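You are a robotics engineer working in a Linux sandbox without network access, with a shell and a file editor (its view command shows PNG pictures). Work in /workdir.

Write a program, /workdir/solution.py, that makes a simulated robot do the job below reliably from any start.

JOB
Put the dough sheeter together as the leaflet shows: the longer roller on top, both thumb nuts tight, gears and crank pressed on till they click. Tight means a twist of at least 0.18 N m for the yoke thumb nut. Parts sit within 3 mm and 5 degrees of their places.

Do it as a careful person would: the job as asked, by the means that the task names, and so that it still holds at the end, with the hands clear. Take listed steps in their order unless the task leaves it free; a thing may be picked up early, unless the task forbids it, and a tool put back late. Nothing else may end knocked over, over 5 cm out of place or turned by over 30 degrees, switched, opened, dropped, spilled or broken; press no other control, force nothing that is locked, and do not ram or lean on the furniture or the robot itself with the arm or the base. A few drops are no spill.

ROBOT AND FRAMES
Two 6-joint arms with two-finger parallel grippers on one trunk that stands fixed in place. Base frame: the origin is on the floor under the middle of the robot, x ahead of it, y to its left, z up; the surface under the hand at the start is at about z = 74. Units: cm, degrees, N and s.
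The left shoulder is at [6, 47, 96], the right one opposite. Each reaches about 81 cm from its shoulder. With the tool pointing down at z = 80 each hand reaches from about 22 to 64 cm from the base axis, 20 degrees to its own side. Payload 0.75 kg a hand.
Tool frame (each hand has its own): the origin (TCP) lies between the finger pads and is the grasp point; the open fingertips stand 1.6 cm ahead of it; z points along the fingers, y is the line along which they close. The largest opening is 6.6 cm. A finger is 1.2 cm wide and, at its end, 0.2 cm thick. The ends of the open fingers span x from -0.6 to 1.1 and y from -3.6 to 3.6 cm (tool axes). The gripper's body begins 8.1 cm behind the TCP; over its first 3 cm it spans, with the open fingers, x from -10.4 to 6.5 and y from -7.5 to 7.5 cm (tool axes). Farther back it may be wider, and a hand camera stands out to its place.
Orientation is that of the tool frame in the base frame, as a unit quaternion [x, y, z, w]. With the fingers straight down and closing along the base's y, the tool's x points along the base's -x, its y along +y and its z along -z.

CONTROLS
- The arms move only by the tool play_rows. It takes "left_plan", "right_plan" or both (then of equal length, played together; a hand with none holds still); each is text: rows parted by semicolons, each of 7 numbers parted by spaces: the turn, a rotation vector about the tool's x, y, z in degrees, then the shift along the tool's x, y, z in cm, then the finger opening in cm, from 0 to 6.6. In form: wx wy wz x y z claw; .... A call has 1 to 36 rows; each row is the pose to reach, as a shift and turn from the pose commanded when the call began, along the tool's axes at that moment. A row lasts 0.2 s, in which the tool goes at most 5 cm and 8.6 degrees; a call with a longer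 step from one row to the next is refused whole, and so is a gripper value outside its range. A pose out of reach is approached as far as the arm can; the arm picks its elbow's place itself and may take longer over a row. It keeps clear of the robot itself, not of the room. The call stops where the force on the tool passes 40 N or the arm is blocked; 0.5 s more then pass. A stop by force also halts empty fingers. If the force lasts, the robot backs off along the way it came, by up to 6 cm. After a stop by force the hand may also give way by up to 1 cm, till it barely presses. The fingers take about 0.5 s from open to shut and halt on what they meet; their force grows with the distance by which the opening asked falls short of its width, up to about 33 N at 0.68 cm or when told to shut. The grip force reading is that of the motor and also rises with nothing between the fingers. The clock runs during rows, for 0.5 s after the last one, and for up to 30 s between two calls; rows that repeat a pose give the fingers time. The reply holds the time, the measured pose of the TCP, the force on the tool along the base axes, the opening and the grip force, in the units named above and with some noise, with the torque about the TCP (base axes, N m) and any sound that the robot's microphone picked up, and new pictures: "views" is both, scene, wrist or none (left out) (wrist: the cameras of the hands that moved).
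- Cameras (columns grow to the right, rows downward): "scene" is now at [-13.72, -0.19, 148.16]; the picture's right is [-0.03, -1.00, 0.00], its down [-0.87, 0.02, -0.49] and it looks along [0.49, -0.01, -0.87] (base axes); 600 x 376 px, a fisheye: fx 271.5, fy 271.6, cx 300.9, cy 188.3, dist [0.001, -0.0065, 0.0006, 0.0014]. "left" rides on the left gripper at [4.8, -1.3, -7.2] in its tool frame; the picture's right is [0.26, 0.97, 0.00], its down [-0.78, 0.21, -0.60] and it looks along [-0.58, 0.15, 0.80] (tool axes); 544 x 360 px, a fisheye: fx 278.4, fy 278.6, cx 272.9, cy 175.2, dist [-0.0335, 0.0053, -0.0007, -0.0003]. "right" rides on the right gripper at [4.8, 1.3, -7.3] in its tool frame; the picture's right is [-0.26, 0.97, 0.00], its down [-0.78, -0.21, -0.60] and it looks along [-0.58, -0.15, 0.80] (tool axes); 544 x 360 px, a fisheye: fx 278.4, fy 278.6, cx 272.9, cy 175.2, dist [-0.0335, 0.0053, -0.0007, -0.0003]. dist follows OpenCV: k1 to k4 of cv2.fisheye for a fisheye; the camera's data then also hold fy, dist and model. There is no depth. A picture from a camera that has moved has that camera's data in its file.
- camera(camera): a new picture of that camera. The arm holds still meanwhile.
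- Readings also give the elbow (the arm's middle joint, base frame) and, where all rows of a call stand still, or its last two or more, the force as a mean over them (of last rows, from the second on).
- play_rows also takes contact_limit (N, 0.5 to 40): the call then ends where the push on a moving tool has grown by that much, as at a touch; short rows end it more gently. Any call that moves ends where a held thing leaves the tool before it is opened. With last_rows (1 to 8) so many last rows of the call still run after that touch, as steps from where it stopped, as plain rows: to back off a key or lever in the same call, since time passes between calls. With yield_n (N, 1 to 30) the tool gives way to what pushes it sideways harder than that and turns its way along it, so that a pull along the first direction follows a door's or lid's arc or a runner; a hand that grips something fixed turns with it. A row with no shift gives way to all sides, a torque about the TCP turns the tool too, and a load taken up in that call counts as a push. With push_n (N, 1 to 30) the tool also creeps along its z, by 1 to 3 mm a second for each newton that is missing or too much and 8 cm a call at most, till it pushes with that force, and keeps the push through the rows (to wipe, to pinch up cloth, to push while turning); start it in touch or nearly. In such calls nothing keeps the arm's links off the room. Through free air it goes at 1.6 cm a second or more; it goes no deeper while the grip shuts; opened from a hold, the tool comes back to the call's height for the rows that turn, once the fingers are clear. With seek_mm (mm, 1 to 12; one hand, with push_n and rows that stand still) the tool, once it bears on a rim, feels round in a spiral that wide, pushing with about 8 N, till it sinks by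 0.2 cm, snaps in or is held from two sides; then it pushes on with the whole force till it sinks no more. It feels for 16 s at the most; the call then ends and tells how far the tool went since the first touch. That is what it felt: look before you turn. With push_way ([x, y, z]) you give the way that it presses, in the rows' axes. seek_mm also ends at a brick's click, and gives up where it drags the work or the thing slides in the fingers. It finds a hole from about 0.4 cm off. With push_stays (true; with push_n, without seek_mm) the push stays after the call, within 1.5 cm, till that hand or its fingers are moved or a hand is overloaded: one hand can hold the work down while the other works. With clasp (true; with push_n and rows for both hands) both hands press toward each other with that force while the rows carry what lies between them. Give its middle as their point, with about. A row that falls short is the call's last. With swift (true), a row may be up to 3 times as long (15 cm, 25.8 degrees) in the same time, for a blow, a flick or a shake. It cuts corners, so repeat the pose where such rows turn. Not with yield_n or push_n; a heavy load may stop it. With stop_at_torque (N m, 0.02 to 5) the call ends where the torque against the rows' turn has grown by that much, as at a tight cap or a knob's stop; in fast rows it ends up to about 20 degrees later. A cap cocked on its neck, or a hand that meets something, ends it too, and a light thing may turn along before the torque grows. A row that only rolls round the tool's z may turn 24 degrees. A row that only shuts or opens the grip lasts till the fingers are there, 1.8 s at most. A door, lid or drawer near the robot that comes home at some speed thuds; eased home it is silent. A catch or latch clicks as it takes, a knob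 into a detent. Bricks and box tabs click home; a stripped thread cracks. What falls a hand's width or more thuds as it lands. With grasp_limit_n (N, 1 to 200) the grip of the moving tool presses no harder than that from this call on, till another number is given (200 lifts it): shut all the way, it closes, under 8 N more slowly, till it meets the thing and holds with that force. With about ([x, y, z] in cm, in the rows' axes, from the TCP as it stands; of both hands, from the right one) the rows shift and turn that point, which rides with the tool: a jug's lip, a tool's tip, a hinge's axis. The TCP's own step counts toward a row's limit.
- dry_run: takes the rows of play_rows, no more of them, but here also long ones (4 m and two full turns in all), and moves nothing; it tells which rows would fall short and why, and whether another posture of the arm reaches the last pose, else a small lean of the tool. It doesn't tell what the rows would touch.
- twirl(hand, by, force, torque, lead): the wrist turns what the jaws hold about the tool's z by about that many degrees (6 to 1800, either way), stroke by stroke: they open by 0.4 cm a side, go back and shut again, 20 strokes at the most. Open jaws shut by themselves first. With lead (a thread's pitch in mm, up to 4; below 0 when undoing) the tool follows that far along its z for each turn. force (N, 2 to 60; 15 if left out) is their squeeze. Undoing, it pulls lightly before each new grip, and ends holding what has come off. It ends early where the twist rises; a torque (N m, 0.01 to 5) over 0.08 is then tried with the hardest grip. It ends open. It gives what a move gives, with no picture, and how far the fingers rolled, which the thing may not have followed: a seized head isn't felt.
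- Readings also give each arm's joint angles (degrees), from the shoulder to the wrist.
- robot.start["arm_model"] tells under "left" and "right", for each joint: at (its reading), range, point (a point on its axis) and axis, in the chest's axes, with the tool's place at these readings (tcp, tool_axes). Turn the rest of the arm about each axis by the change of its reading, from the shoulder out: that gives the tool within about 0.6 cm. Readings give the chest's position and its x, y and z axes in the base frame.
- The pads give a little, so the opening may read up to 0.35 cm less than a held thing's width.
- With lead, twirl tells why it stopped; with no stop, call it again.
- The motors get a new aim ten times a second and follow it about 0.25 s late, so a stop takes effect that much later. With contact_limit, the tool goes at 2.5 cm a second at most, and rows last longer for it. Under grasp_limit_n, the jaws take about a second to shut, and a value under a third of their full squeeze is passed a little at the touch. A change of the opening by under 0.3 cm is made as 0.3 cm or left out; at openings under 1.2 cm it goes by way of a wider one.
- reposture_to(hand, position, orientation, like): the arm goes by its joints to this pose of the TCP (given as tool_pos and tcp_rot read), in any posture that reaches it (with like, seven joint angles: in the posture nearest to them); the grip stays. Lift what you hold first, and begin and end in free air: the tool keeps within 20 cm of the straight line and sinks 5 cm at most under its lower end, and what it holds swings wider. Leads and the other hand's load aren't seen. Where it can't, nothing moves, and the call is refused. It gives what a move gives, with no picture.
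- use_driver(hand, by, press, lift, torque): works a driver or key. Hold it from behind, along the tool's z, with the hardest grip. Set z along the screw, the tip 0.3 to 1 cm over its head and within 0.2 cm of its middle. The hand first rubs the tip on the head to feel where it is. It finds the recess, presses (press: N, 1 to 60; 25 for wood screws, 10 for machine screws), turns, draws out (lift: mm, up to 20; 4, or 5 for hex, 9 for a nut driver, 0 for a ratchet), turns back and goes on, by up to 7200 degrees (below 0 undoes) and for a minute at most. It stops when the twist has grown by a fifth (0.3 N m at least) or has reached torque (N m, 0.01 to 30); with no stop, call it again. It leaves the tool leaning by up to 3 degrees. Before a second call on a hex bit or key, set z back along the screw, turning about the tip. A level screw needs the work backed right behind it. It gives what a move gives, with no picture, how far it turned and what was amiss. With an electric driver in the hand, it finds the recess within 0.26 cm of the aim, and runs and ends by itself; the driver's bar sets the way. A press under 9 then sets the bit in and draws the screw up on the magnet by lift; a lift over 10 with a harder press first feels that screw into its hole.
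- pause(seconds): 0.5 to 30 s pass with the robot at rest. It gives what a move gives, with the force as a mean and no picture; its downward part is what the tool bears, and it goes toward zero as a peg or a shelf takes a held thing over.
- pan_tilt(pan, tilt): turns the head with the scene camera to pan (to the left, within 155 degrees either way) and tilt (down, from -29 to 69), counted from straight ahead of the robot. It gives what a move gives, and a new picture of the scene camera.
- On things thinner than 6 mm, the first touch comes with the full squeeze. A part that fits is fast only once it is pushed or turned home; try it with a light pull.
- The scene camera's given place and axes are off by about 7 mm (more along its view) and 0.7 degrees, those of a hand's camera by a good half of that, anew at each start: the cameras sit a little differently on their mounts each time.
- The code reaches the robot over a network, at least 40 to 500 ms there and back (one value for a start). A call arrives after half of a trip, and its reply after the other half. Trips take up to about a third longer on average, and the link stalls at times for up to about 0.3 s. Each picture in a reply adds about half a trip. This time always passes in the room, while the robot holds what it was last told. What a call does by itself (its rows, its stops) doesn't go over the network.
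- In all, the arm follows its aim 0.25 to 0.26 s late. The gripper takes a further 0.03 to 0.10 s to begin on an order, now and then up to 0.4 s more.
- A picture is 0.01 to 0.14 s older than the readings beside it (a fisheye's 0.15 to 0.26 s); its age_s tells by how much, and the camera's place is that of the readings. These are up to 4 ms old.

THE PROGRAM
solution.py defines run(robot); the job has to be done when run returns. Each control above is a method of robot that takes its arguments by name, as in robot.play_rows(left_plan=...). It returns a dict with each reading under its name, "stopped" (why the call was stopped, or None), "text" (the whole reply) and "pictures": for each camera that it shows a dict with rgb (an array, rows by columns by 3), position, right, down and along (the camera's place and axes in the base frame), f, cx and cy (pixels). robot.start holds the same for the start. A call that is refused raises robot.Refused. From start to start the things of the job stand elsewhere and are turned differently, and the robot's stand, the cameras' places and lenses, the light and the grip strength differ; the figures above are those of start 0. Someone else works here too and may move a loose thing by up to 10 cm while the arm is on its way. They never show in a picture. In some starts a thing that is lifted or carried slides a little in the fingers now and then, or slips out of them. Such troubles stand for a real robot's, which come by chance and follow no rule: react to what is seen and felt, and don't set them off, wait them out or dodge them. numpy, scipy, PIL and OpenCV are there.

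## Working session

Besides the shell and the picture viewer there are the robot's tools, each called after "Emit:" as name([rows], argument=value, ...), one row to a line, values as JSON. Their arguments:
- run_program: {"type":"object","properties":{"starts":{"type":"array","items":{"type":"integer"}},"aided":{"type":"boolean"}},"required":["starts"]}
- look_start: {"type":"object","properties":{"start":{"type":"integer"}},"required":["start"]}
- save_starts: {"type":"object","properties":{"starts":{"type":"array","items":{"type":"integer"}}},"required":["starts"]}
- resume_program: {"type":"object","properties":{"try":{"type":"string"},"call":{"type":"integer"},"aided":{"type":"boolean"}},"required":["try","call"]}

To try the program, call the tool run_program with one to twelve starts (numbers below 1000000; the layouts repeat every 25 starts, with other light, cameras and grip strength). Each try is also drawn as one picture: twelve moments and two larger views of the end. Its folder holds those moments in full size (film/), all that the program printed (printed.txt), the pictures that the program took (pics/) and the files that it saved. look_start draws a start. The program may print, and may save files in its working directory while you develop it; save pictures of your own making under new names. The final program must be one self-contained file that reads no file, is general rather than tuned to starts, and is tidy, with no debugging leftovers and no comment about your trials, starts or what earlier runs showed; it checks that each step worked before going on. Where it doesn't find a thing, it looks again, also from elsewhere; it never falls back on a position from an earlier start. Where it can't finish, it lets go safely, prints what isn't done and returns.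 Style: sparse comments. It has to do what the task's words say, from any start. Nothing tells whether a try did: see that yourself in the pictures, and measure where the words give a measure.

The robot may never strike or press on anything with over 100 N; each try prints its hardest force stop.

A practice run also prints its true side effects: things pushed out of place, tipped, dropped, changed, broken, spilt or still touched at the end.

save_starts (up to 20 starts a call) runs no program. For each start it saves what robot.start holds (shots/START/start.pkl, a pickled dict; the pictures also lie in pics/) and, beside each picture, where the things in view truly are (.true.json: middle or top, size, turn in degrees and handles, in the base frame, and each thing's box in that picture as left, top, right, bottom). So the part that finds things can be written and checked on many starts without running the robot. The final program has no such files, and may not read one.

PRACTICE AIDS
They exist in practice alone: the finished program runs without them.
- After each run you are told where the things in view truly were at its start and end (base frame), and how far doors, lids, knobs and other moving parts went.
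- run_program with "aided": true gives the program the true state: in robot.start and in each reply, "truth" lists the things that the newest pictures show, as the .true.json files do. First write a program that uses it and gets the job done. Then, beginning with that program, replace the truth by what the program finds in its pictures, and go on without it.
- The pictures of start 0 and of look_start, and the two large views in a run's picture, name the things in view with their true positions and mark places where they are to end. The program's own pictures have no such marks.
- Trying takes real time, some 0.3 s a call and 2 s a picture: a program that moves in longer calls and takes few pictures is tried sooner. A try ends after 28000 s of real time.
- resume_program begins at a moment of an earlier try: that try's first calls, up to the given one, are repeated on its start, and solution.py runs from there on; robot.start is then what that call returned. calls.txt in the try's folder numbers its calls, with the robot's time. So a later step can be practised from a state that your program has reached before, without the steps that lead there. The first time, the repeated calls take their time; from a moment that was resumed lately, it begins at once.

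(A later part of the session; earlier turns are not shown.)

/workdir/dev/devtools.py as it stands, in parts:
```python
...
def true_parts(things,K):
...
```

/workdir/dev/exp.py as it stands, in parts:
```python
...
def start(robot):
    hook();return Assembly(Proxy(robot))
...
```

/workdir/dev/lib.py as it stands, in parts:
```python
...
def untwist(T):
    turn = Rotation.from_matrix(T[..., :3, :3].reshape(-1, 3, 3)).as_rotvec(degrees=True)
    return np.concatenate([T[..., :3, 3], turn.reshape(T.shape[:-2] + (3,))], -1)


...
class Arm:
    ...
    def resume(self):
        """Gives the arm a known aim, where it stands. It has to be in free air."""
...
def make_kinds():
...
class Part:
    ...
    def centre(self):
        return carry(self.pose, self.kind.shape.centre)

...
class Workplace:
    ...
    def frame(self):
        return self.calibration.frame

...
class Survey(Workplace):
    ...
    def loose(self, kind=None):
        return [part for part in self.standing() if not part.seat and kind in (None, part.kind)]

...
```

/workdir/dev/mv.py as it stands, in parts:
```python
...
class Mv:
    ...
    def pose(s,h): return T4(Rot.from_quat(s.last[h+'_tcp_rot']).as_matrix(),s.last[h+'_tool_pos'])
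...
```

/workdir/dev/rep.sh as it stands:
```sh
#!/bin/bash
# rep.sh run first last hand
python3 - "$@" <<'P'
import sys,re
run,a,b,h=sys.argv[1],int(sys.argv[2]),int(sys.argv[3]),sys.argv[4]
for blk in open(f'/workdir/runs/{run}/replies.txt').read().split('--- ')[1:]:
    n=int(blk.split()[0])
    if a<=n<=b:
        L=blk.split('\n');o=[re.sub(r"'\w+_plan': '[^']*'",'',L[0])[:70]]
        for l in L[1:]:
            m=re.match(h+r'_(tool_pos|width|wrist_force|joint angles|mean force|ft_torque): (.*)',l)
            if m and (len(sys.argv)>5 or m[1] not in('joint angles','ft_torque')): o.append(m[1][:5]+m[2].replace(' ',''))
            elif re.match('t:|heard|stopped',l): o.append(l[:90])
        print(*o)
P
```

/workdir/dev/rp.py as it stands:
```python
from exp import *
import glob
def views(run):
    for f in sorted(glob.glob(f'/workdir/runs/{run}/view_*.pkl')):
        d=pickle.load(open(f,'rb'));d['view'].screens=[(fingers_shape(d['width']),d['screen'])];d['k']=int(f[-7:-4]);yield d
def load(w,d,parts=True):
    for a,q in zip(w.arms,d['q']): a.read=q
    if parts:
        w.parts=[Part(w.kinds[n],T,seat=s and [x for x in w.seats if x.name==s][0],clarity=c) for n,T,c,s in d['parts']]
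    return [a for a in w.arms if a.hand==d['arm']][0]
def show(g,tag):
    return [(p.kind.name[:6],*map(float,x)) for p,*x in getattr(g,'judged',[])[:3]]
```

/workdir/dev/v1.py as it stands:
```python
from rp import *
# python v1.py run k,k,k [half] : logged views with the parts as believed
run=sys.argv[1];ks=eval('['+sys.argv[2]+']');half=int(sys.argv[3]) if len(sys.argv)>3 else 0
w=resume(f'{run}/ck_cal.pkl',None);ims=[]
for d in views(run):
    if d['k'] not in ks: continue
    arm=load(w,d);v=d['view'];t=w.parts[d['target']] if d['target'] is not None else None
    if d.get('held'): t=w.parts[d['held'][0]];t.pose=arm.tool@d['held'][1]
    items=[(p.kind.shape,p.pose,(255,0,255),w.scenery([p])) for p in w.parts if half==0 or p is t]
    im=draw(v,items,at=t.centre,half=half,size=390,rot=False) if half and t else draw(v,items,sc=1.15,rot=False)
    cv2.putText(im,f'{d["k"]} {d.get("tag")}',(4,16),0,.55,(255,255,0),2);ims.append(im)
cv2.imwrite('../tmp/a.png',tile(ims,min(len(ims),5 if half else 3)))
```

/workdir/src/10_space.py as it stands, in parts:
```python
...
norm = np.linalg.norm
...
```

View /workdir/tmp/a.png

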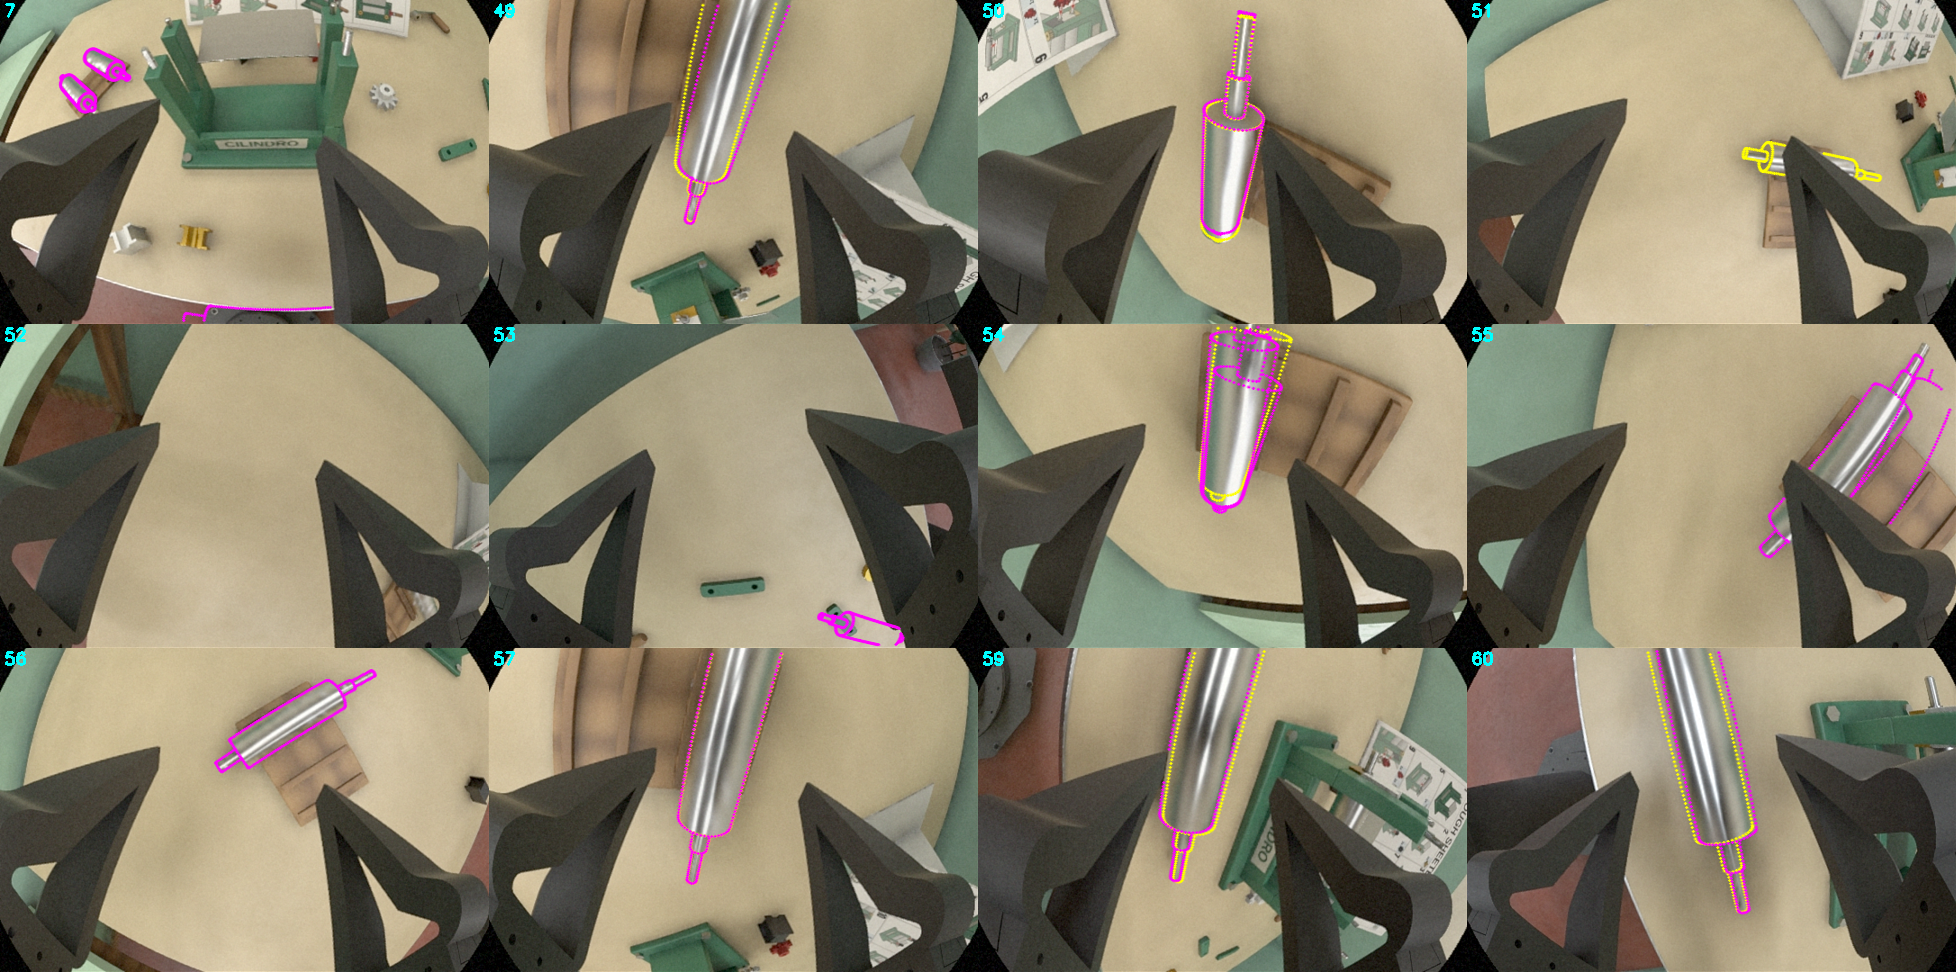

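```bash
cd /workdir && cat src/50_room.py src/70_cell.py; sed -n 98,125p src/20_shapes.py; cat dev/p1.py
```

```text
# ---------------------------------------------------------------- keeping clear

TABLE = 74.0
CLUTTER = 4.6


@dataclass
class Bulk:
    """A box, or a cylinder along its z."""
    pose: np.ndarray
    half: np.ndarray
    round: bool = False

    def at(self, T):
        return Bulk(T @ self.pose, self.half, self.round)


def crate(xs, ys, zs):
    ends = np.array([xs, ys, zs], float)
    return Bulk(shift(ends.mean(1)), np.abs(ends[:, 1] - ends[:, 0]) / 2)


def rod(radius, a, b):
    a, b = np.asarray(a, float), np.asarray(b, float)
    along = unit(b - a)
    across = unit(np.cross(along, X if abs(along[0]) < 0.9 else Y))
    return Bulk(rigid(np.column_stack([across, np.cross(along, across), along]), (a + b) / 2),
                np.array([radius, 1e3, norm(b - a) / 2]), True)


def frame_bulk():
    bulk = [crate((-6, 6), (-10, 10), (0, 1.7)), crate((-4, -3.2), (-6.6, 6.6), (0, 4.3)),
            crate((0, 7.05), (-6.6, 6.6), (-0.4, 0)).at(shift([3.2, 0, 8.9]) @ spin(Y, -14))]
    for s in SIDES:
        ys = (s * 6.6, s * 8.2)
        bulk += [crate((-4, 4), ys, (0, SLOT_FLOOR))] + [crate((t * 1.25, t * 4), ys, (0, POST_TOP)) for t in SIDES]
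        bulk += [rod(0.3, (x, s * CHEEK, 14), (x, s * CHEEK, top)) for x, top in ((-STUD, STUD_TOP), (STUD, 15.8))]
    return bulk


def leaflet_bulk():
    return [crate((-0.4, 10), (-21.3, 21.3), (-0.5, 30)).at(BOARD)]


def skin(corners, step):
    """Points on the faces of a solid, given by its corners as block() orders them."""
    c = np.reshape(corners, (2, 2, 2, 3))
    counts = [int(norm(np.diff(c, axis=k), axis=-1).max() / step) + 2 for k in range(3)]
    t = lattice(*[np.linspace(0, 1, n) for n in counts])
    t = t[((t == 0) | (t == 1)).any(1)]
    u, v, w = (np.c_[1 - t[:, k], t[:, k]] for k in range(3))
    return np.einsum('ni,nj,nk,ijkc->nc', u, v, w, c)


class Body:
    """Small balls on the hand and on what it holds, in tool axes, grouped for a quick first test."""

    def __init__(self, opening, held=None):
        balls = [(skin(block(*size), 1.0), 0.45) for size in (
            ((-1.9, 1.9), (-7.5, 7.5), (-10.2, -7.4)), ((4.3, 6.4), (-2.1, 2.1), (-9, -7.3)),
            ((1.9, 4.3), (-1.3, 1.3), (-8.9, -8.2)), ((-10.6, -5.8), (-2.2, 2.2), (-14, -9)),
            ((-5.8, 2.4), (-2, 2), (-14, -10)), ((-3.3, 2.6), (-3.8, 3.8), (-17.5, -12.5)),
            ((-2.8, 2.9), (opening / 2 + 0.8, opening / 2 + 2.7), (-7.4, -4.2)),
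            ((-2.8, 2.9), (-opening / 2 - 2.7, -opening / 2 - 0.8), (-7.4, -4.2)))]
        for side in SIDES:
            blade = finger_solids(opening, side)[0].reshape(3, 4, 3)
            for levels, step, radius in ((blade[:2], 0.4, 0.03), (blade[1:], 0.7, 0.2)):
                balls.append((skin(np.stack(levels, 1), step), radius))
        if held is not None:
            balls.append((held, 0.1))
        balls = np.vstack([np.c_[points, np.full(len(points), radius)] for points, radius in balls])
        groups = [balls]
        while len(groups) < 96:
            group = groups.pop(int(np.argmax([len(g) * np.ptp(g[:, :3], axis=0).max() for g in groups])))
            order = group[:, np.ptp(group[:, :3], axis=0).argmax()].argsort()
            groups += np.array_split(group[order], 2)
        most = max(map(len, groups))
        self.balls = np.array([np.resize(g, (most, 4)) for g in groups])
        self.centres = self.balls[..., :3].mean(1)
        self.radii = (norm(self.balls[..., :3] - self.centres[:, None], axis=2) + self.balls[..., 3]).max(1)


@functools.lru_cache(maxsize=None)
def hand_body(opening):
    return Body(opening)


class Obstacles:
    def __init__(self, bulk):
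        self.back = inverse(np.array([b.pose for b in bulk]))
        self.half = np.array([b.half for b in bulk])
        self.round = np.array([b.round for b in bulk])

    def distance(self, points, which):
        """From points (n, m, 3) to the n bulks named by which."""
        p = np.abs(carry(self.back[which], points))
        p[..., 0] = np.where(self.round[which, None], np.hypot(p[..., 0], p[..., 1]), p[..., 0])
        p -= self.half[which, None]
        return norm(np.maximum(p, 0), axis=-1) + np.minimum(p.max(-1), 0)

    def nearest(self, points):
        """From each point to the nearest bulk."""
        flat, every = points.reshape(1, -1, 3), np.arange(len(self.half))
        chunks = np.array_split(flat, flat.shape[1] * len(every) // 200000 + 1, axis=1)
        return np.concatenate([self.distance(chunk, every).min(0) for chunk in chunks]).reshape(points.shape[:-1])

    def hides(self, eye, points, grow):
        """Whether the box round any bulk, grown a little, lies between the eye and each point."""
        start = carry(self.back, eye)[:, None]
        half = np.where(self.round[:, None], self.half[:, [0, 0, 2]], self.half)[:, None] + grow
        rate = 1 / (carry(self.back, points) - start + 1e-9)
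        a, b = (-half - start) * rate, (half - start) * rate
        return (np.minimum(a, b).max(-1, initial=0) < np.maximum(a, b).min(-1, initial=1)).any(0)

    def hand_gap(self, body, tools, enough):
        gaps = np.full(len(tools), float(enough))
        for first in range(0, len(tools), 32):
            T = tools[first:first + 32]
            every = np.arange(len(self.half))
            near = every[self.distance(carry(T, -6 * Z)[None], every).min(1) < 24 + enough]
            centres = carry(T, body.centres).reshape(1, -1, 3)
            rough = self.distance(centres, near).reshape(len(near), len(T), len(body.radii)) - body.radii
            sure = (rough + 2 * body.radii).min((0, 2), initial=enough)
            which, k, group = np.nonzero(rough < sure[:, None])
            balls = body.balls[group]
            fine = self.distance(carry(T[k], balls[..., :3]), near[which]) - balls[..., 3]
            np.minimum.at(gaps, first + k, fine.min(1))
        return gaps

    def gap(self, chain, body, q, enough=3.0):
        """The least distance of hand, wrist and forearm to anything, for each posture."""
        _, _, elbow, *_, tool = chain.links(np.reshape(q, (-1, 6)))
        spine = carry(elbow, np.linspace(0, FOREARM, 9)[:, None] * Z)
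        return np.minimum(self.nearest(spine).min(1) - 4.2, self.hand_gap(body, tool, enough))


def arm_bulk(arm):
    _, upper, elbow, wrist, *_, tool = arm.chain.links(arm.q)
    return [rod(5, upper[:3, 3], elbow[:3, 3]), rod(5, elbow[:3, 3], carry(wrist, np.zeros(3))),
            crate((-11, 7), (-8, 8), (-25, 3)).at(tool)]


def joint_line(a, b):
    return np.linspace(a, b, int((np.abs(b - a) / [1.5, 1.5, 2, 4, 4, 7]).max()) + 2)


def find_route(chain, body, load, obstacles, start, goal, margin, rng):
    """Joint angles from start to goal through free air, with the gap at each."""
    ends = obstacles.gap(chain, body, [start, goal], margin + 2)
    places = chain.tool([start, goal])[:, :3, 3]
    heaviest = max(LIFT_LIMIT, shoulder_torque(start, load) + 0.1)
    if ends[1] < 0:
        raise Setback('there is no room for the hand')

    def leg(a, b):
        path = joint_line(a, b)
        if b[1] < a[1] - 0.5 and shoulder_torque(path, load).max() > heaviest:
            return None
        away = norm(chain.tool(path)[:, None, :3, 3] - places, axis=2)
        needed = np.minimum(margin, (ends - 0.15 + 0.25 * away).min(1))
        if (obstacles.gap(chain, body, path[::4], margin) < needed[::4]).any():
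            return None
        gaps = obstacles.gap(chain, body, path, margin + 2)
        return (path, gaps) if (gaps >= needed).all() else None

    nodes, legs = np.array([start, goal]), {}
    for wide in (0, 0.3, 0.6, 1, 1.5):
        if wide:
            share = np.clip(rng.uniform(-0.25, 1.25, (40, 1)), 0, 1)
            q = start + share * (goal - start)
            lift = wide * (rng.uniform(0, 25, (40, 1)) * Z + rng.normal(0, 5, (40, 3)))
            q = np.where(rng.random((40, 1)) < 0.5, chain.joints(shift(lift) @ chain.tool(q)),
                         q + wide * (rng.normal(0, 12, (40, 6)) - 20 * np.eye(6)[1]))
            q = q[slack(q) > 0]
            nodes = np.vstack([nodes, q[obstacles.gap(chain, body, q, margin) >= margin]]) if len(q) else nodes
        cost = travel(nodes[:, None], nodes[None]) + 0.3
        for (i, j), found in legs.items():
            cost[i, j] = np.inf if found is None else cost[i, j]
        for _ in range(40):
            ahead = cost[:, 1].copy()
            ahead[1] = 0
            for _ in range(3):
                ahead = np.minimum(ahead, (cost + ahead).min(1))
            if not np.isfinite(ahead[0]):
                break
            stops = [0]
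            while stops[-1] != 1:
                stops.append(int((cost[stops[-1]] + ahead).argmin()))
            for pair in zip(stops, stops[1:]):
                if pair not in legs:
                    legs[pair] = leg(*nodes[list(pair)])
                if legs[pair] is None:
                    cost[pair] = np.inf
                    break
            else:
                return [np.concatenate(part) for part in zip(*(legs[pair] for pair in zip(stops, stops[1:])))]
    raise Setback('there is no free way for the arm')


# ---------------------------------------------------------------- the workplace

class Workplace:
    """The two arms, and what is known of the table they work at."""

    def __init__(self, robot):
        self.robot = robot
        self.arms = [Arm(robot, 'left', -1), Arm(robot, 'right', 1)]
        self.rng = np.random.default_rng(0)
        self.frame_shape = frame_shape()
        self.kinds = make_kinds()
        self.seats = make_seats(self.kinds)
        self.calibration = None
        self.leaflet = None
        self.parts = []
        self.held = {}
        self.mishaps = []

    @property
    def frame(self):
        return self.calibration.frame

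    def other(self, arm):
        return self.arms[1 - self.arms.index(arm)]

    def furniture(self):
        """What never moves: the table, the robot's own plate and pedestals, the frame and the leaflet."""
        bulk = [crate((-50, 150), (-150, 150), (0, TABLE)), crate((-30, 17.5), (-65, 65), (77, 83.4))]
        bulk += [rod(9, carry(a.nominal.base, -13 * Z), carry(a.nominal.base, 4 * Z)) for a in self.arms]
        if self.calibration is None:
            return bulk + [crate((20, 150), (-150, 150), (0, TABLE + 18))]
        return bulk + [b.at(self.frame) for b in frame_bulk()] + [b.at(self.leaflet) for b in leaflet_bulk()]

    def standing(self, but=()):
        return [part for part in self.parts if part not in but and part not in self.held.values()]

    def bulk(self, but=(), table=True):
        return self.furniture()[not table:] + [b.at(part.pose) for part in self.standing(but) for b in part.kind.bulk]

    def obstacles(self, but=(), table=True):
        return Obstacles(self.bulk(but, table))

    def traffic(self, arm, floor=TABLE + CLUTTER):
        """What a travelling arm keeps away from: also the other arm, and whatever may lie on the table."""
        return Obstacles(self.bulk() + [crate((18, 150), (-150, 150), (0, floor))] + arm_bulk(self.other(arm)))

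    def scenery(self, but=()):
        return [(self.frame_shape, self.frame)] + [(part.kind.shape, part.pose) for part in self.standing(but)]

    def body(self, arm):
        part = self.held.get(arm)
        return Body(arm.width, carry(part.grasp, part.kind.outline)) if part else hand_body(round(arm.opening, 1))

    def move(self, arm, goal, margin=2.0, rest=0):
        """Takes the arm through free air to a posture."""
        if arm.lost:
            arm.resume()
        body = self.body(arm)
        lowest = carry(arm.chain.tool([arm.q, goal]), body.balls[..., :3].reshape(-1, 3))[..., 2].min()
        obstacles = self.traffic(arm, min(TABLE + CLUTTER, lowest - 1))
        path, gaps = find_route(arm.chain, body, arm.load, obstacles, arm.q, goal, margin, self.rng)
        way = arm.follow(path, np.clip(1.2 * gaps, 1.2, 4.2), rest)
        arm.learn(goal, way)

    def park(self, arm):
        if np.abs(arm.q - PARKED)[:5].max() > 8:
            self.move(arm, np.r_[PARKED[:5], np.clip(arm.q[5], -100, 100)])

    def go(self, arm, goal, opening, margin=2.0):
        """Brings an empty hand to rest at a posture, with the other arm out of the way."""
        self.park(self.other(arm))
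        arm.opening = opening
        self.move(arm, goal, margin, rest=2)

    def viewpoints(self, arm, targets, distances, lowest=40, margin=2.5):
        """Random free postures whose camera looks at the targets from at least that many degrees above."""
        n = len(targets)
        camera = (shift(targets) @ spin(Z, self.rng.uniform(0, 360, n)) @ spin(Y, 180 - self.rng.uniform(0, 90 - lowest, n))
                  @ spin(Z, self.rng.uniform(0, 360, n)) @ shift(-self.rng.uniform(*distances, (n, 1)) * Z))
        q = arm.chain.joints(camera @ spin(X, -8) @ inverse(arm.mount))
        q = q[(slack(q) > 8) & (np.abs(q[:, 3]) < 100)][:300]
        return q[self.traffic(arm).gap(arm.chain, hand_body(OPEN), q, margin) >= margin] if len(q) else q

    def calibrate(self, arm):
        """Looks at the frame from many postures. Returns the pictures, with their readings."""
        taken = []
        for count in (7, 4, 4):
            targets = carry(self.frame, 8 * Z) + self.rng.normal(0, 1.5, (4000, 3))
            postures = self.viewpoints(arm, targets, (21, 30), lowest=25, margin=4.5)
            new = []
            for q in self.calibration.most_telling(arm, postures, count):
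                self.move(arm, q, margin=4.5, rest=2)
                new.append((arm.read, arm.look()))
            taken += new
            self.calibration.see_fingers(arm, [view for _, view in taken])
            for read, view in new:
                self.calibration.see_frame(arm, read, arm.reposed(read, view), self.frame_shape, wide=True)
                view.cache.clear()
            self.calibration.solve()
            if arm in self.calibration.mounts and self.calibration.agreeing(arm) >= 6:
                return taken
        raise Setback(f'the {arm.hand} arm could not be calibrated')

# The frame's axes: x to its rear, y to its left, origin on the table under its middle.
CHEEK, STUD, POST_TOP, STUD_TOP = 7.4, 2.7, 14.8, 17.0
SLOT_FLOOR, LOWER_AXIS, UPPER_AXIS = 6.2, 7.6, 11.3
SIDES = (1, -1)


def frame_shape():
    solids = [block((-5.96, 5.96), (-9.96, 9.96), (0, 1.15)), block((-3.96, -3.22), (-6.63, 6.63), (1.15, 4.3)),
              prism([(3.2, 8.9), (10, 10.6), (10, 10.52), (3.2, 8.82)], (-6.6, 6.6), axis=1)]
    for s in SIDES:
        ys = (s * 6.63, s * 8.18)
        solids += [block((-3.98, 3.98), ys, (1.15, 6.18))]
        solids += [block((t * 1.27, t * 3.98), ys, (6.18, 14.78)) for t in SIDES]
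        solids += [drum((0.28, 0.28, 0.2), (14.78, 16.85, STUD_TOP), (-STUD, s * CHEEK), n=12),
                   drum(0.28, (14.78, 15.8), (STUD, s * CHEEK), n=12)]
        solids += [drum(0.62, (1.15, 1.7), (t * 5, s * 9), n=6) for t in SIDES]
    label = np.array([[-3.99, y, z] for y, z in ((-5.05, 1.6), (5.05, 1.6), (5.05, 3.9), (-5.05, 3.9))])
    return Shape(solids, [(label, -X)], step=0.4)


BOARD = shift(0.55 * Z) @ spin(Y, 29)


def leaflet_shape():
    return Shape([carry(BOARD, block((0, 0.1), (-21, 21), (0, 29.7)))], step=1)


from exp import *
lib.say=lambda *a:None
LY=pickle.load(open('/workdir/tmp/layouts.pkl','rb'))
w=resume('030_start2/ck_s0.pkl',None);w.doubt[:]=0;w.top[:]=True;w.top[:2]=False;w.top[:,np.abs(CELLS[0,:,1])>58]=False;w.mishaps=[]
only=sys.argv[2] if len(sys.argv)>2 else ''
q=np.array([13.2,68.4,30.1,14.7,77.7,-110]);print(shoulder_torque(q,.3),w.arms[0].chain.weight_torques(q,.3)[1])
for s in eval(sys.argv[1]):
    F=LY[s][0];w.calibration.frame=F;w.parts=true_parts(LY[s][1],w.kinds);w.leaflet=F@shift([31,0,0])
    line=[];t=time.time()
    for seat in w.seats:
        c=[p for p in w.parts if p.kind is seat.kind and p.seat is None]
        if not c:
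            w.parts.append(Part(seat.kind,F@seat.pose,seat=seat));line.append('--');continue
        p=max(c,key=lambda p:p.centre[1]) if 'left' in seat.name else c[0]
        if only in seat.name:
          t1=time.time()
          cost,a,b=Planner(w,p).fetch(seat);arm=a and a.arm;site=b and b.site
          tq=lambda x:shoulder_torque(arm.chain.joints(np.array([x.tool,x.clear])),p.kind.weight).max()
          line.append('NONE' if arm is None else f"{arm.hand[0]}{'' if site.seat else '*'}{cost:.0f}"+(f'[{tq(a):.1f},{tq(b):.1f}]' if max(tq(a),tq(b))>10.5 else '')+(f'({time.time()-t1:.0f}s)' if time.time()-t1>3 else ''))
        p.pose=F@seat.pose;p.seat=seat
    print(s,F[:2,3].round(),' '.join(line),round(time.time()-t),flush=True)
```

View /workdir/runs/032_start8/film.png

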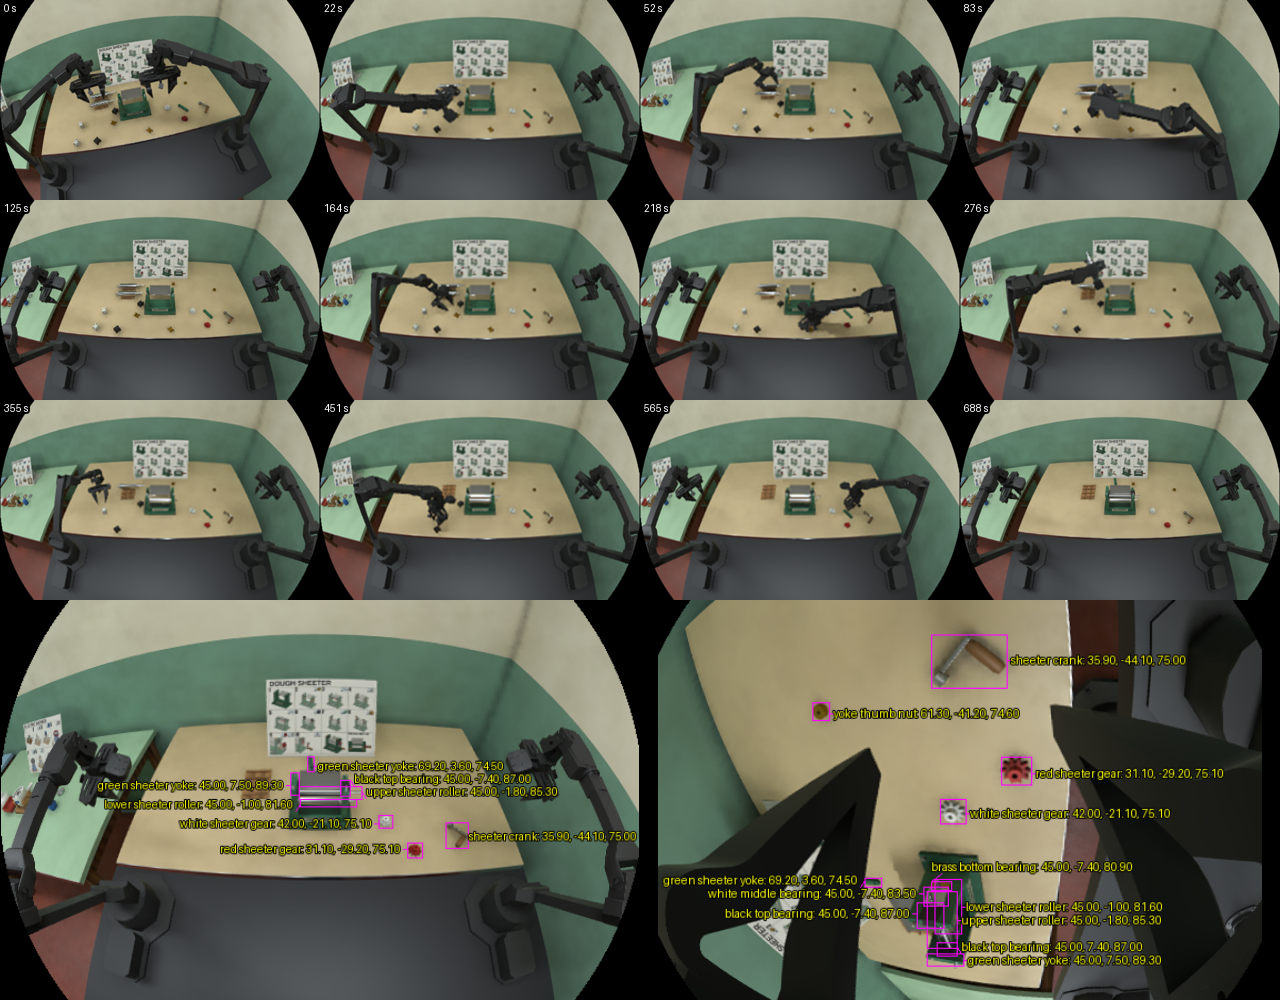

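```bash
cd /workdir && sed -n '/checkpoint s9/,$p' runs/032_start8/log.txt | cut -c1-200 | head -40; cd dev; python - <<'E'
from exp import *
LY=pickle.load(open('/workdir/tmp/layouts.pkl','rb'));K=make_kinds()
from collections import Counter
for s in range(25):
    F=LY[s][0];P=true_parts(LY[s][1],K);c=Counter(p.kind.name for p in P)
    miss=[n for n,k in (('bottom bearing',2),('middle bearing',2),('top bearing',2),('yoke',2),('thumb nut',2),('white gear',1),('red gear',1),('crank',1),('lower roller',1),('upper roller',1)) if c[n]<k]
    far=[(p.kind.name,p.centre[:2].round(1).tolist(),round(min(norm(p.centre[:2]-[6,47]),norm(p.centre[:2]-[6,-47])))) for p in P if p.kind.colour!='steel' and 'rest' not in p.kind.name and (min(norm(p.centre[:2]-[6,47]),norm(p.centre[:2]-[6,-47]))>66 or (p.centre[0]>F[0,3]+3 and abs(p.centre[1]-F[1,3])<15))]
    print(s,F[:2,3].round(),'miss',miss,far)
E
ls ../shots | wc -l; cat ../src/10_space.py | sed -n 95,176p
```

```text
== checkpoint s9 after call 258
right yoke cost 43.27 right relay [60.69 -2.02 74.49] t 624.8 call 258
  [view 64 table]
  hover [ 0.15  0.08 -0.07  0.   -0.01 -0.04] 11.72 16
SETBACK right yoke no yoke can be reached call 262
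right yoke cost 59.06 right relay [60.84 -1.94 74.42] t 639.9 call 262
  [view 65 table]
  hover [ 0.06  0.09 -0.04  0.04 -0.02  0.1 ] 11.45 16
SETBACK right yoke no yoke can be reached call 264
SETBACK right yoke no yoke can be reached call 264
SETBACK right yoke no yoke can be reached call 264
SETBACK right yoke no yoke can be reached call 264
right yoke cost 54.01 right relay [60.9  -1.86 74.38] t 645.0 call 264
  [view 66 table]
  hover [-0.04 -0.12 -0.   -0.    0.03 -0.25] 6.76 16
  at part [ 0.11 -0.03  0.1  -0.16  0.06 -0.14] open 3.2
  width 0.0 of 2.5 z [ 0.22  0.58 -0.78] [-6.6 -4.   2.2]
SETBACK right yoke the yoke is not gripped as meant call 271
right yoke cost 55.72 right relay [60.86 -1.97 74.38] t 669.4 call 272
  [view 67 table]
  hover None None 16
SETBACK right yoke no yoke can be reached call 275
FAILED Setback('no yoke can be reached') call 275
Traceback (most recent call last):
  File "/workdir/dev/exp.py", line 20, in job
    try: w.assemble();note('DONE')
         ~~~~~~~~~~^^
  File "/workdir/dev/lib.py", line 2514, in assemble
    self.persist(self.fit, seat)
    ~~~~~~~~~~~~^^^^^^^^^^^^^^^^
  File "/workdir/dev/lib.py", line 2506, in persist
    raise Setback(str(setback)) from None
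lib.Setback: no yoke can be reached

t 687.9 cpu 97 views 67 MB 213
0 [41. -4.] miss [] [('middle bearing', [52.1, 2.7], 64), ('top bearing', [61.3, 7.8], 68), ('crank', [57.7, -8.6], 64)]
1 [57. -4.] miss ['yoke'] [('top bearing', [63.3, 12.4], 67)]
2 [39. -2.] miss [] []
3 [52.  1.] miss [] [('bottom bearing', [60.2, 8.6], 66)]
4 [51. -5.] miss ['top bearing'] [('red gear', [62.6, -13.8], 66), ('crank', [75.5, -40.3], 70)]
5 [ 46. -11.] miss [] [('crank', [60.7, -17.8], 62)]
6 [40. 12.] miss [] [('middle bearing', [51.1, 19.7], 53), ('top bearing', [47.2, 25.0], 47)]
7 [39. 18.] miss ['bottom bearing'] [('top bearing', [54.0, 30.2], 51)]
8 [45.  1.] miss ['yoke'] [('thumb nut', [66.8, -9.9], 71)]
9 [40. -1.] miss [] [('yoke', [49.8, -14.4], 55)]
10 [45.  6.] miss [] []
11 [34.  6.] miss [] [('bottom bearing', [49.4, 11.5], 56)]
12 [40. -4.] miss [] [('thumb nut', [53.8, -15.7], 57)]
13 [50.  1.] miss [] [('middle bearing', [60.4, 11.8], 65)]
14 [45.  4.] miss ['yoke'] [('thumb nut', [59.7, -3.5], 69), ('red gear', [48.8, -9.0], 57)]
15 [38.  1.] miss [] [('bottom bearing', [43.7, 15.0], 49)]
16 [45.  5.] miss ['yoke'] [('middle bearing', [72.3, 42.9], 66), ('thumb nut', [63.3, -6.2], 70)]
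17 [ 39. -11.] miss [] [('bottom bearing', [53.9, -17.5], 56), ('middle bearing', [53.8, 0.8], 66)]
18 [ 50. -10.] miss ['crank'] [('top bearing', [61.3, 3.1], 71), ('thumb nut', [73.1, -38.7], 68)]
19 [ 40. -11.] miss [] [('red gear', [55.1, -18.8], 57)]
20 [40.  0.] miss [] [('bottom bearing', [58.9, 3.9], 68), ('middle bearing', [50.0, 13.6], 55)]
21 [ 40. -19.] miss ['middle bearing'] [('yoke', [57.9, -32.3], 54)]
22 [39. -0.] miss ['bottom bearing'] [('white gear', [50.1, -14.8], 55)]
23 [ 46. -15.] miss [] [('top bearing', [63.7, -1.0], 74), ('yoke', [64.0, -25.1], 62), ('thumb nut', [56.8, -29.0], 54)]
24 [39.  9.] miss [] [('bottom bearing', [51.2, 20.5], 52), ('yoke', [54.7, 7.5], 63)]
25
UPPER_ARM = np.array([5.955, 0, 30])
FOREARM, HAND = 30.0, 19.97
LOWEST = np.array([-100, -75, 24, -165, 10, -170])
HIGHEST = np.array([130, 71, 160, 165, 123, 170])
LIFT_LIMIT = 10.7  # N m of weight that the shoulder can raise; it holds and lowers more


@dataclass
class Chain:
    side: int
    base: np.ndarray

    def links(self, q):
        """Frames of the six joints and of the tool."""
        q = np.asarray(q, float)
        s = self.side
        waist = self.base @ spin(Z, s * q[..., 0])
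        upper = waist @ spin(Y, q[..., 1])
        elbow = upper @ shift(UPPER_ARM) @ spin(Y, q[..., 2])
        roll = elbow @ shift(FOREARM * Z) @ spin(Z, s * q[..., 3])
        pitch = roll @ spin(Y, q[..., 4])
        turn = pitch @ spin(Z, s * q[..., 5])
        return waist, upper, elbow, roll, pitch, turn, turn @ shift(HAND * Z)

    def tool(self, q):
        return self.links(q)[-1]

    def joints(self, T):
        """Joint angles for tool poses; the elbow is straight where they are out of reach."""
        T = inverse(self.base) @ T
        d = carry(T, -HAND * Z)
        upper, lead = norm(UPPER_ARM), np.arctan2(UPPER_ARM[0], UPPER_ARM[2])
        cos = np.clip(((d * d).sum(-1) - upper ** 2 - FOREARM ** 2) / (2 * upper * FOREARM), -1, 1)
        bend = np.arccos(cos)
        lean = (np.arctan2(np.hypot(d[..., 0], d[..., 1]), d[..., 2])
                - np.arctan2(FOREARM * np.sin(bend), upper + FOREARM * cos))
        waist, q2, q3 = np.degrees([np.arctan2(d[..., 1], d[..., 0]), lean - lead, bend + lead])
        M = inverse(spin(Z, waist) @ spin(Y, q2 + q3)) @ T
        roll, pitch, turn = np.degrees([np.arctan2(M[..., 1, 2], M[..., 0, 2]),
                                        np.arccos(np.clip(M[..., 2, 2], -1, 1)),
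                                        np.arctan2(M[..., 2, 1], -M[..., 2, 0])])
        return np.stack([self.side * waist, q2, q3, self.side * roll, pitch, self.side * turn], -1)

    def jacobian(self, q):
        """Shift and turn of the tool, along the base axes, for a degree of each joint."""
        *frames, tool = self.links(q)
        axes = np.array([f[:3, :3] @ a for f, a in
                         zip(frames, (self.side * Z, Y, Y, self.side * Z, Y, self.side * Z))])
        levers = tool[:3, 3] - np.array([f[:3, 3] for f in frames])
        return np.c_[np.radians(np.cross(axes, levers)), axes].T

    def weight_torques(self, q, load=0.0):
        """Torque of the arm's weight, and of a load in kg, on each joint (N m)."""
        *frames, tool = self.links(q)
        masses = ((0.8, carry(frames[1], 0.65 * UPPER_ARM), 2), (0.7, carry(frames[2], 16.5 * Z), 3),
                  (0.9, carry(tool, -0.7 * X - 10.5 * Z), 6), (load, tool[..., :3, 3], 6))
        torques = np.zeros(np.shape(q))
        for j, axis in enumerate((self.side * Z, Y, Y, self.side * Z, Y, self.side * Z)):
            about = frames[j][..., :3, :3] @ axis
            for mass, at, last in masses:
                if j < last:
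                    lever = (at - frames[j][..., :3, 3]) / 100
                    torques[..., j] += (np.cross(lever, -9.81 * mass * Z) * about).sum(-1)
        return torques


def shoulder_torque(q, load):
    """The shoulder's share of Chain.weight_torques, in closed form."""
    _, q2, q3, q4, q5, _ = np.radians(np.moveaxis(q, -1, 0))
    elbow, forearm = UPPER_ARM[0] * np.cos(q2) + UPPER_ARM[2] * np.sin(q2), np.sin(q2 + q3)
    hand = forearm * np.cos(q5) + np.cos(q2 + q3) * np.sin(q5) * np.cos(q4)
    return 0.0981 * ((2.12 + load) * elbow + (38.55 + FOREARM * load) * forearm + (8.5 + HAND * load) * hand)


def slack(q):
    """Degrees left to the nearest joint limit."""
    return np.minimum(q - LOWEST, HIGHEST - q).min(-1)


def travel(a, b):
    """Rough time of a joint move, in seconds."""
    return (np.abs(a - b) / [25, 25, 30, 40, 40, 50]).max(-1) + (np.abs(a - b) / 300).sum(-1)
```

```bash
cd /workdir && bash dev/rep.sh 032_start8 265 275 right | cut -c1-250; cd dev; python v1.py 032_start8 64,66,67 0; grep -h "hover" ../runs/03[02]_start*/log.txt | awk '{print}' | grep -c None; grep -B2 -A3 "hover None" ../runs/03[02]_start*/log.txt | cut -c1-170 | head -50
```

```text
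265 play_rows {} t: 654.9 tool_[60.01,-8.11,81.12] wrist[1.6,1.4,-3.2] width3.2
266 play_rows {} t: 660.1 tool_[59.23,-8.92,79.38] wrist[-5.0,-2.5,0.2] mean [-4.73,-2.65,0.97] width3.2
267 camera {'camera': 'right'}
268 play_rows {, 'contact_limit': 20} t: 664.0 tool_[60.71,-5.45,75.68] wrist[-6.6,-3.5,2.3] width3.2
269 play_rows {} t: 664.7 tool_[60.67,-5.46,75.66] wrist[-1.5,-1.5,0.9] width3.2
270 play_rows {, 'grasp_limit_n': 200} t: 665.7 tool_[60.55,-5.5,75.5] wrist[-6.6,-4.0,2.2] mean [-3.67,-2.29,1.0] width0.0
271 play_rows {, 'grasp_limit_n': 200} t: 666.8 tool_[60.6,-5.5,75.47] wrist[-4.9,-3.5,2.2] mean [-5.42,-3.05,1.51] width3.2
272 play_rows {} t: 669.4 tool_[59.45,-8.79,79.53] wrist[7.0,4.1,-2.5] mean [7.22,3.97,-2.57] width3.2
273 play_rows {} t: 676.2 tool_[60.21,-8.7,81.25] wrist[4.2,1.7,-3.1] width5.41
274 play_rows {} t: 681.8 tool_[58.99,-8.5,79.71] wrist[0.8,0.2,0.7] mean [0.48,0.28,1.11] width5.41
275 camera {'camera': 'right'}
11
../runs/030_start1/log.txt-left bottom bearing cost 4.0 left direct [38.3  27.37 74.66] t 391.5 call 126
../runs/030_start1/log.txt-  [view 42 table]
../runs/030_start1/log.txt:  hover None None 14
../runs/030_start1/log.txt-left bottom bearing cost 5.95 right direct [ 39.49 -17.89  74.7 ] t 402.9 call 129
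../runs/030_start1/log.txt-  [view 43 table]
../runs/030_start1/log.txt-  hover [-0.11  0.25 -0.08 -0.03  0.03 -0.33] 12.64 14
--
../runs/030_start2/log.txt-crank cost 1.56 right direct [ 48.03 -21.09  75.  ] t 1489.5 call 607
../runs/030_start2/log.txt-  [view 104 table]
../runs/030_start2/log.txt:  hover None None 16
../runs/030_start2/log.txt-crank cost 1.29 right direct [ 48.12 -23.95  75.02] t 1499.8 call 610
../runs/030_start2/log.txt-  [view 105 table]
../runs/030_start2/log.txt-  hover [ 0.01 -0.01  0.01  0.04 -0.04 -1.07] 4.86 16
--
../runs/030_start2/log.txt-crank cost 5.92 right direct [ 48.13 -23.96  75.03] t 1512.3 call 617
../runs/030_start2/log.txt-  [view 106 table]
../runs/030_start2/log.txt:  hover None None 16
../runs/030_start2/log.txt-crank cost 3.37 right direct [ 46.53 -26.26  75.03] t 1515.0 call 619
../runs/030_start2/log.txt-  [view 107 table]
../runs/030_start2/log.txt-  hover [ 0.37  0.07 -0.03 -0.03 -0.11 -4.86] 12.42 16
--
../runs/030_start2/log.txt-crank cost 2.47 right direct [ 46.82 -26.3   75.01] t 1551.7 call 637
../runs/030_start2/log.txt-  [view 110 table]
../runs/030_start2/log.txt:  hover None None 15
../runs/030_start2/log.txt-crank cost 0.39 right direct [ 42.37 -27.3   75.02] t 1566.9 call 643
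../runs/030_start2/log.txt-  [view 112 table]
../runs/030_start2/log.txt-  hover [ 0.05 -0.12 -0.   -0.09 -0.15 -0.21] 14.12 16
--
../runs/030_start3/log.txt-right bottom bearing cost 49.01 left relay [60.43  8.66 74.69] t 278.8 call 92
../runs/030_start3/log.txt-  [view 32 table]
../runs/030_start3/log.txt:  hover None None 16
../runs/030_start3/log.txt-right bottom bearing cost 46.54 left relay [59.95  7.27 74.68] t 286.2 call 94
../runs/030_start3/log.txt-  [view 33 table]
../runs/030_start3/log.txt-  hover [-0.02  0.04 -0.03  0.03 -0.    0.47] 9.6 16
--
../runs/030_start5/log.txt-crank cost 0.77 right direct [ 43.22 -39.14  75.04] t 1466.9 call 582
../runs/030_start5/log.txt-  [view 85 table]
../runs/030_start5/log.txt:  hover None None 16
../runs/030_start5/log.txt-crank cost 1.56 right direct [ 43.36 -36.54  75.  ] t 1478.6 call 585
../runs/030_start5/log.txt-  [view 86 table]
../runs/030_start5/log.txt-  hover [ 0.01  0.01 -0.    0.02  0.1   0.08] 12.46 16
--
../runs/030_start5/log.txt-crank cost 0.56 right direct [ 54.33 -37.02  75.  ] t 1551.7 call 615
../runs/030_start5/log.txt-  [view 92 table]
../runs/030_start5/log.txt:  hover None None 16
../runs/030_start5/log.txt-crank cost 1.04 right direct [ 56.08 -38.95  74.99] t 1562.2 call 618
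../runs/030_start5/log.txt-  [view 93 table]
../runs/030_start5/log.txt-  hover [-0.02 -0.08  0.01  0.03 -0.    0.38] 3.33 16
--
../runs/030_start5/log.txt-crank cost 1.39 right direct [ 56.06 -39.02  75.  ] t 1590.0 call 626
```

View /workdir/tmp/a.png

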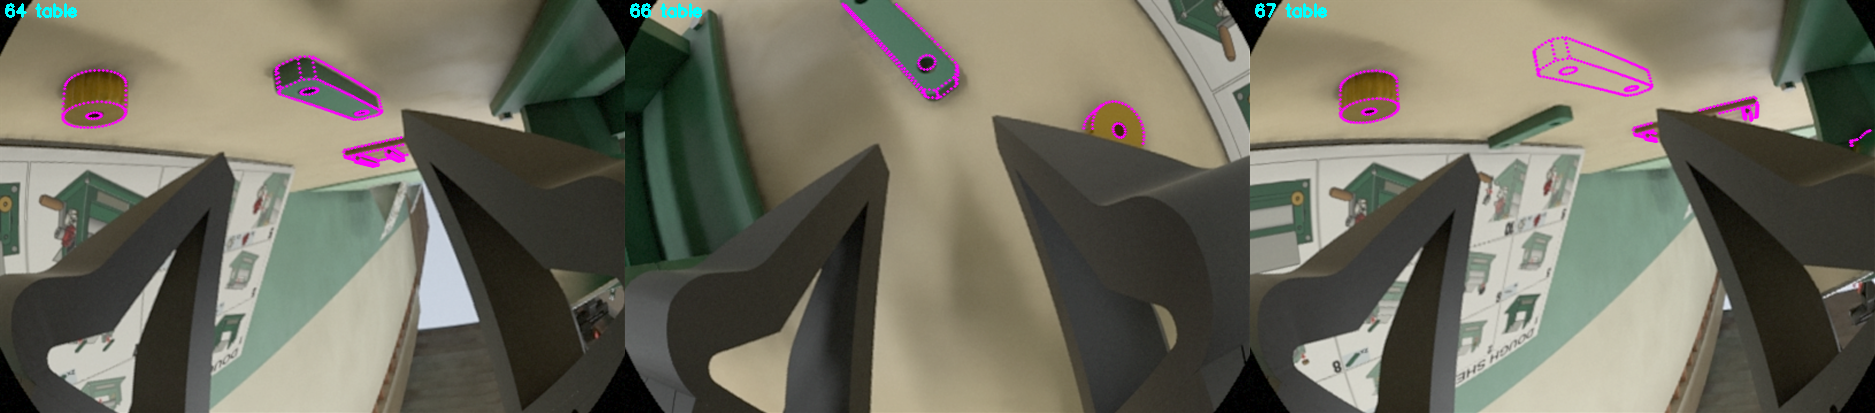

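```bash
cd /workdir/dev; python - <<'E'
from rp import *
st=pickle.load(open('/workdir/shots/0/start.pkl','rb'))
print([j['range'] for j in st['arm_model']['left']['joints']] if 'joints' in st['arm_model']['left'] else st['arm_model']['left'])
for run,name in (('032_start4','top bearing'),('032_start8','yoke'),('032_start1','yoke'),('032_start21','middle bearing')):
    w=resume(f'{run}/ck_s2.pkl',None)
    print(run,w.frame[:3,3],untwist(w.frame)[5],'leaflet',w.leaflet[:3,3],untwist(w.leaflet)[5],[(p.centre.round(1),p.pose[:3,1].round(2),p.pose[:3,2].round(2)) for p in w.loose(w.kinds[name])])
E
```

```text
{'at': [61.58, 24.09, 0.0, 54.91, 0.07, 102.02, 61.29], 'range': [[-175.0, 175.0], [-104.0, 70.0], [0.0, 0.0], [2.0, 178.0], [-175.0, 175.0], [-105.0, 126.0], [-175.0, 175.0]], 'point': [[6.0, 47.0, -4.8], [6.0, 47.0, 0.0], [6.0, 47.0, 0.0], [14.41, 31.45, 24.96], [23.76, 14.18, 28.78], [28.43, 5.55, 30.68], [28.33, 5.71, 20.21]], 'axis': [[0.0, 0.0, -1.0], [0.8795, 0.4759, 0.0], [0.0, 0.0, 0.0], [0.8795, 0.4759, 0.0], [-0.4671, 0.8633, -0.1909], [0.8796, 0.4757, -0.0012], [0.0095, -0.015, 0.9998]], 'slides': [False, False, False, False, False, False, False], 'tcp': [28.25, 5.85, 10.71], 'tool_axes': [[-1.0, 0.0044, 0.0087], [0.0046, 0.9999, 0.015], [-0.0087, 0.015, -0.9999]]}
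032_start4 [50.87 -5.38 73.92] -0.14357438361239264 leaflet [ 72.53 -10.7   74.  ] -7.554594648524854 [(array([64. , -2. , 75.7]), array([-0.71,  0.7 , -0.  ]), array([0., 0., 1.])), (array([35.6, 19.5, 75.7]), array([-0.96,  0.26, -0.  ]), array([-0.,  0.,  1.]))]
032_start8 [45.31 -0.63 73.96] -0.900123212149327 leaflet [73.5  -1.59 74.  ] -0.15829748961039794 [(array([ 39.1, -31.9,  74.5]), array([-0.82, -0.57,  0.  ]), array([0., 0., 1.])), (array([60.7, -2. , 74.5]), array([-0.17,  0.99,  0.  ]), array([ 0., -0.,  1.]))]
032_start1 [54.49 -5.24 73.94] 0.008144337177811505 leaflet [78.92  1.37 74.  ] -16.655744932326854 [(array([ 51.3, -20.7,  74.5]), array([-0.41,  0.91,  0.  ]), array([ 0., -0.,  1.])), (array([ 66.9, -14.4,  74.5]), array([-0.76, -0.65, -0.  ]), array([-0., -0.,  1.]))]
032_start21 [ 40.34 -19.65  73.97] 0.38364658440134913 leaflet [ 68.2  -11.76  74.  ] -11.880003819197542 [(array([ 54.8, -14.9,  75.9]), array([-0.84, -0.55, -0.  ]), array([-0., -0.,  1.])), (array([ 25.4, -28.7,  75.9]), array([-0.97, -0.24,  0.  ]), array([0., 0., 1.]))]
```

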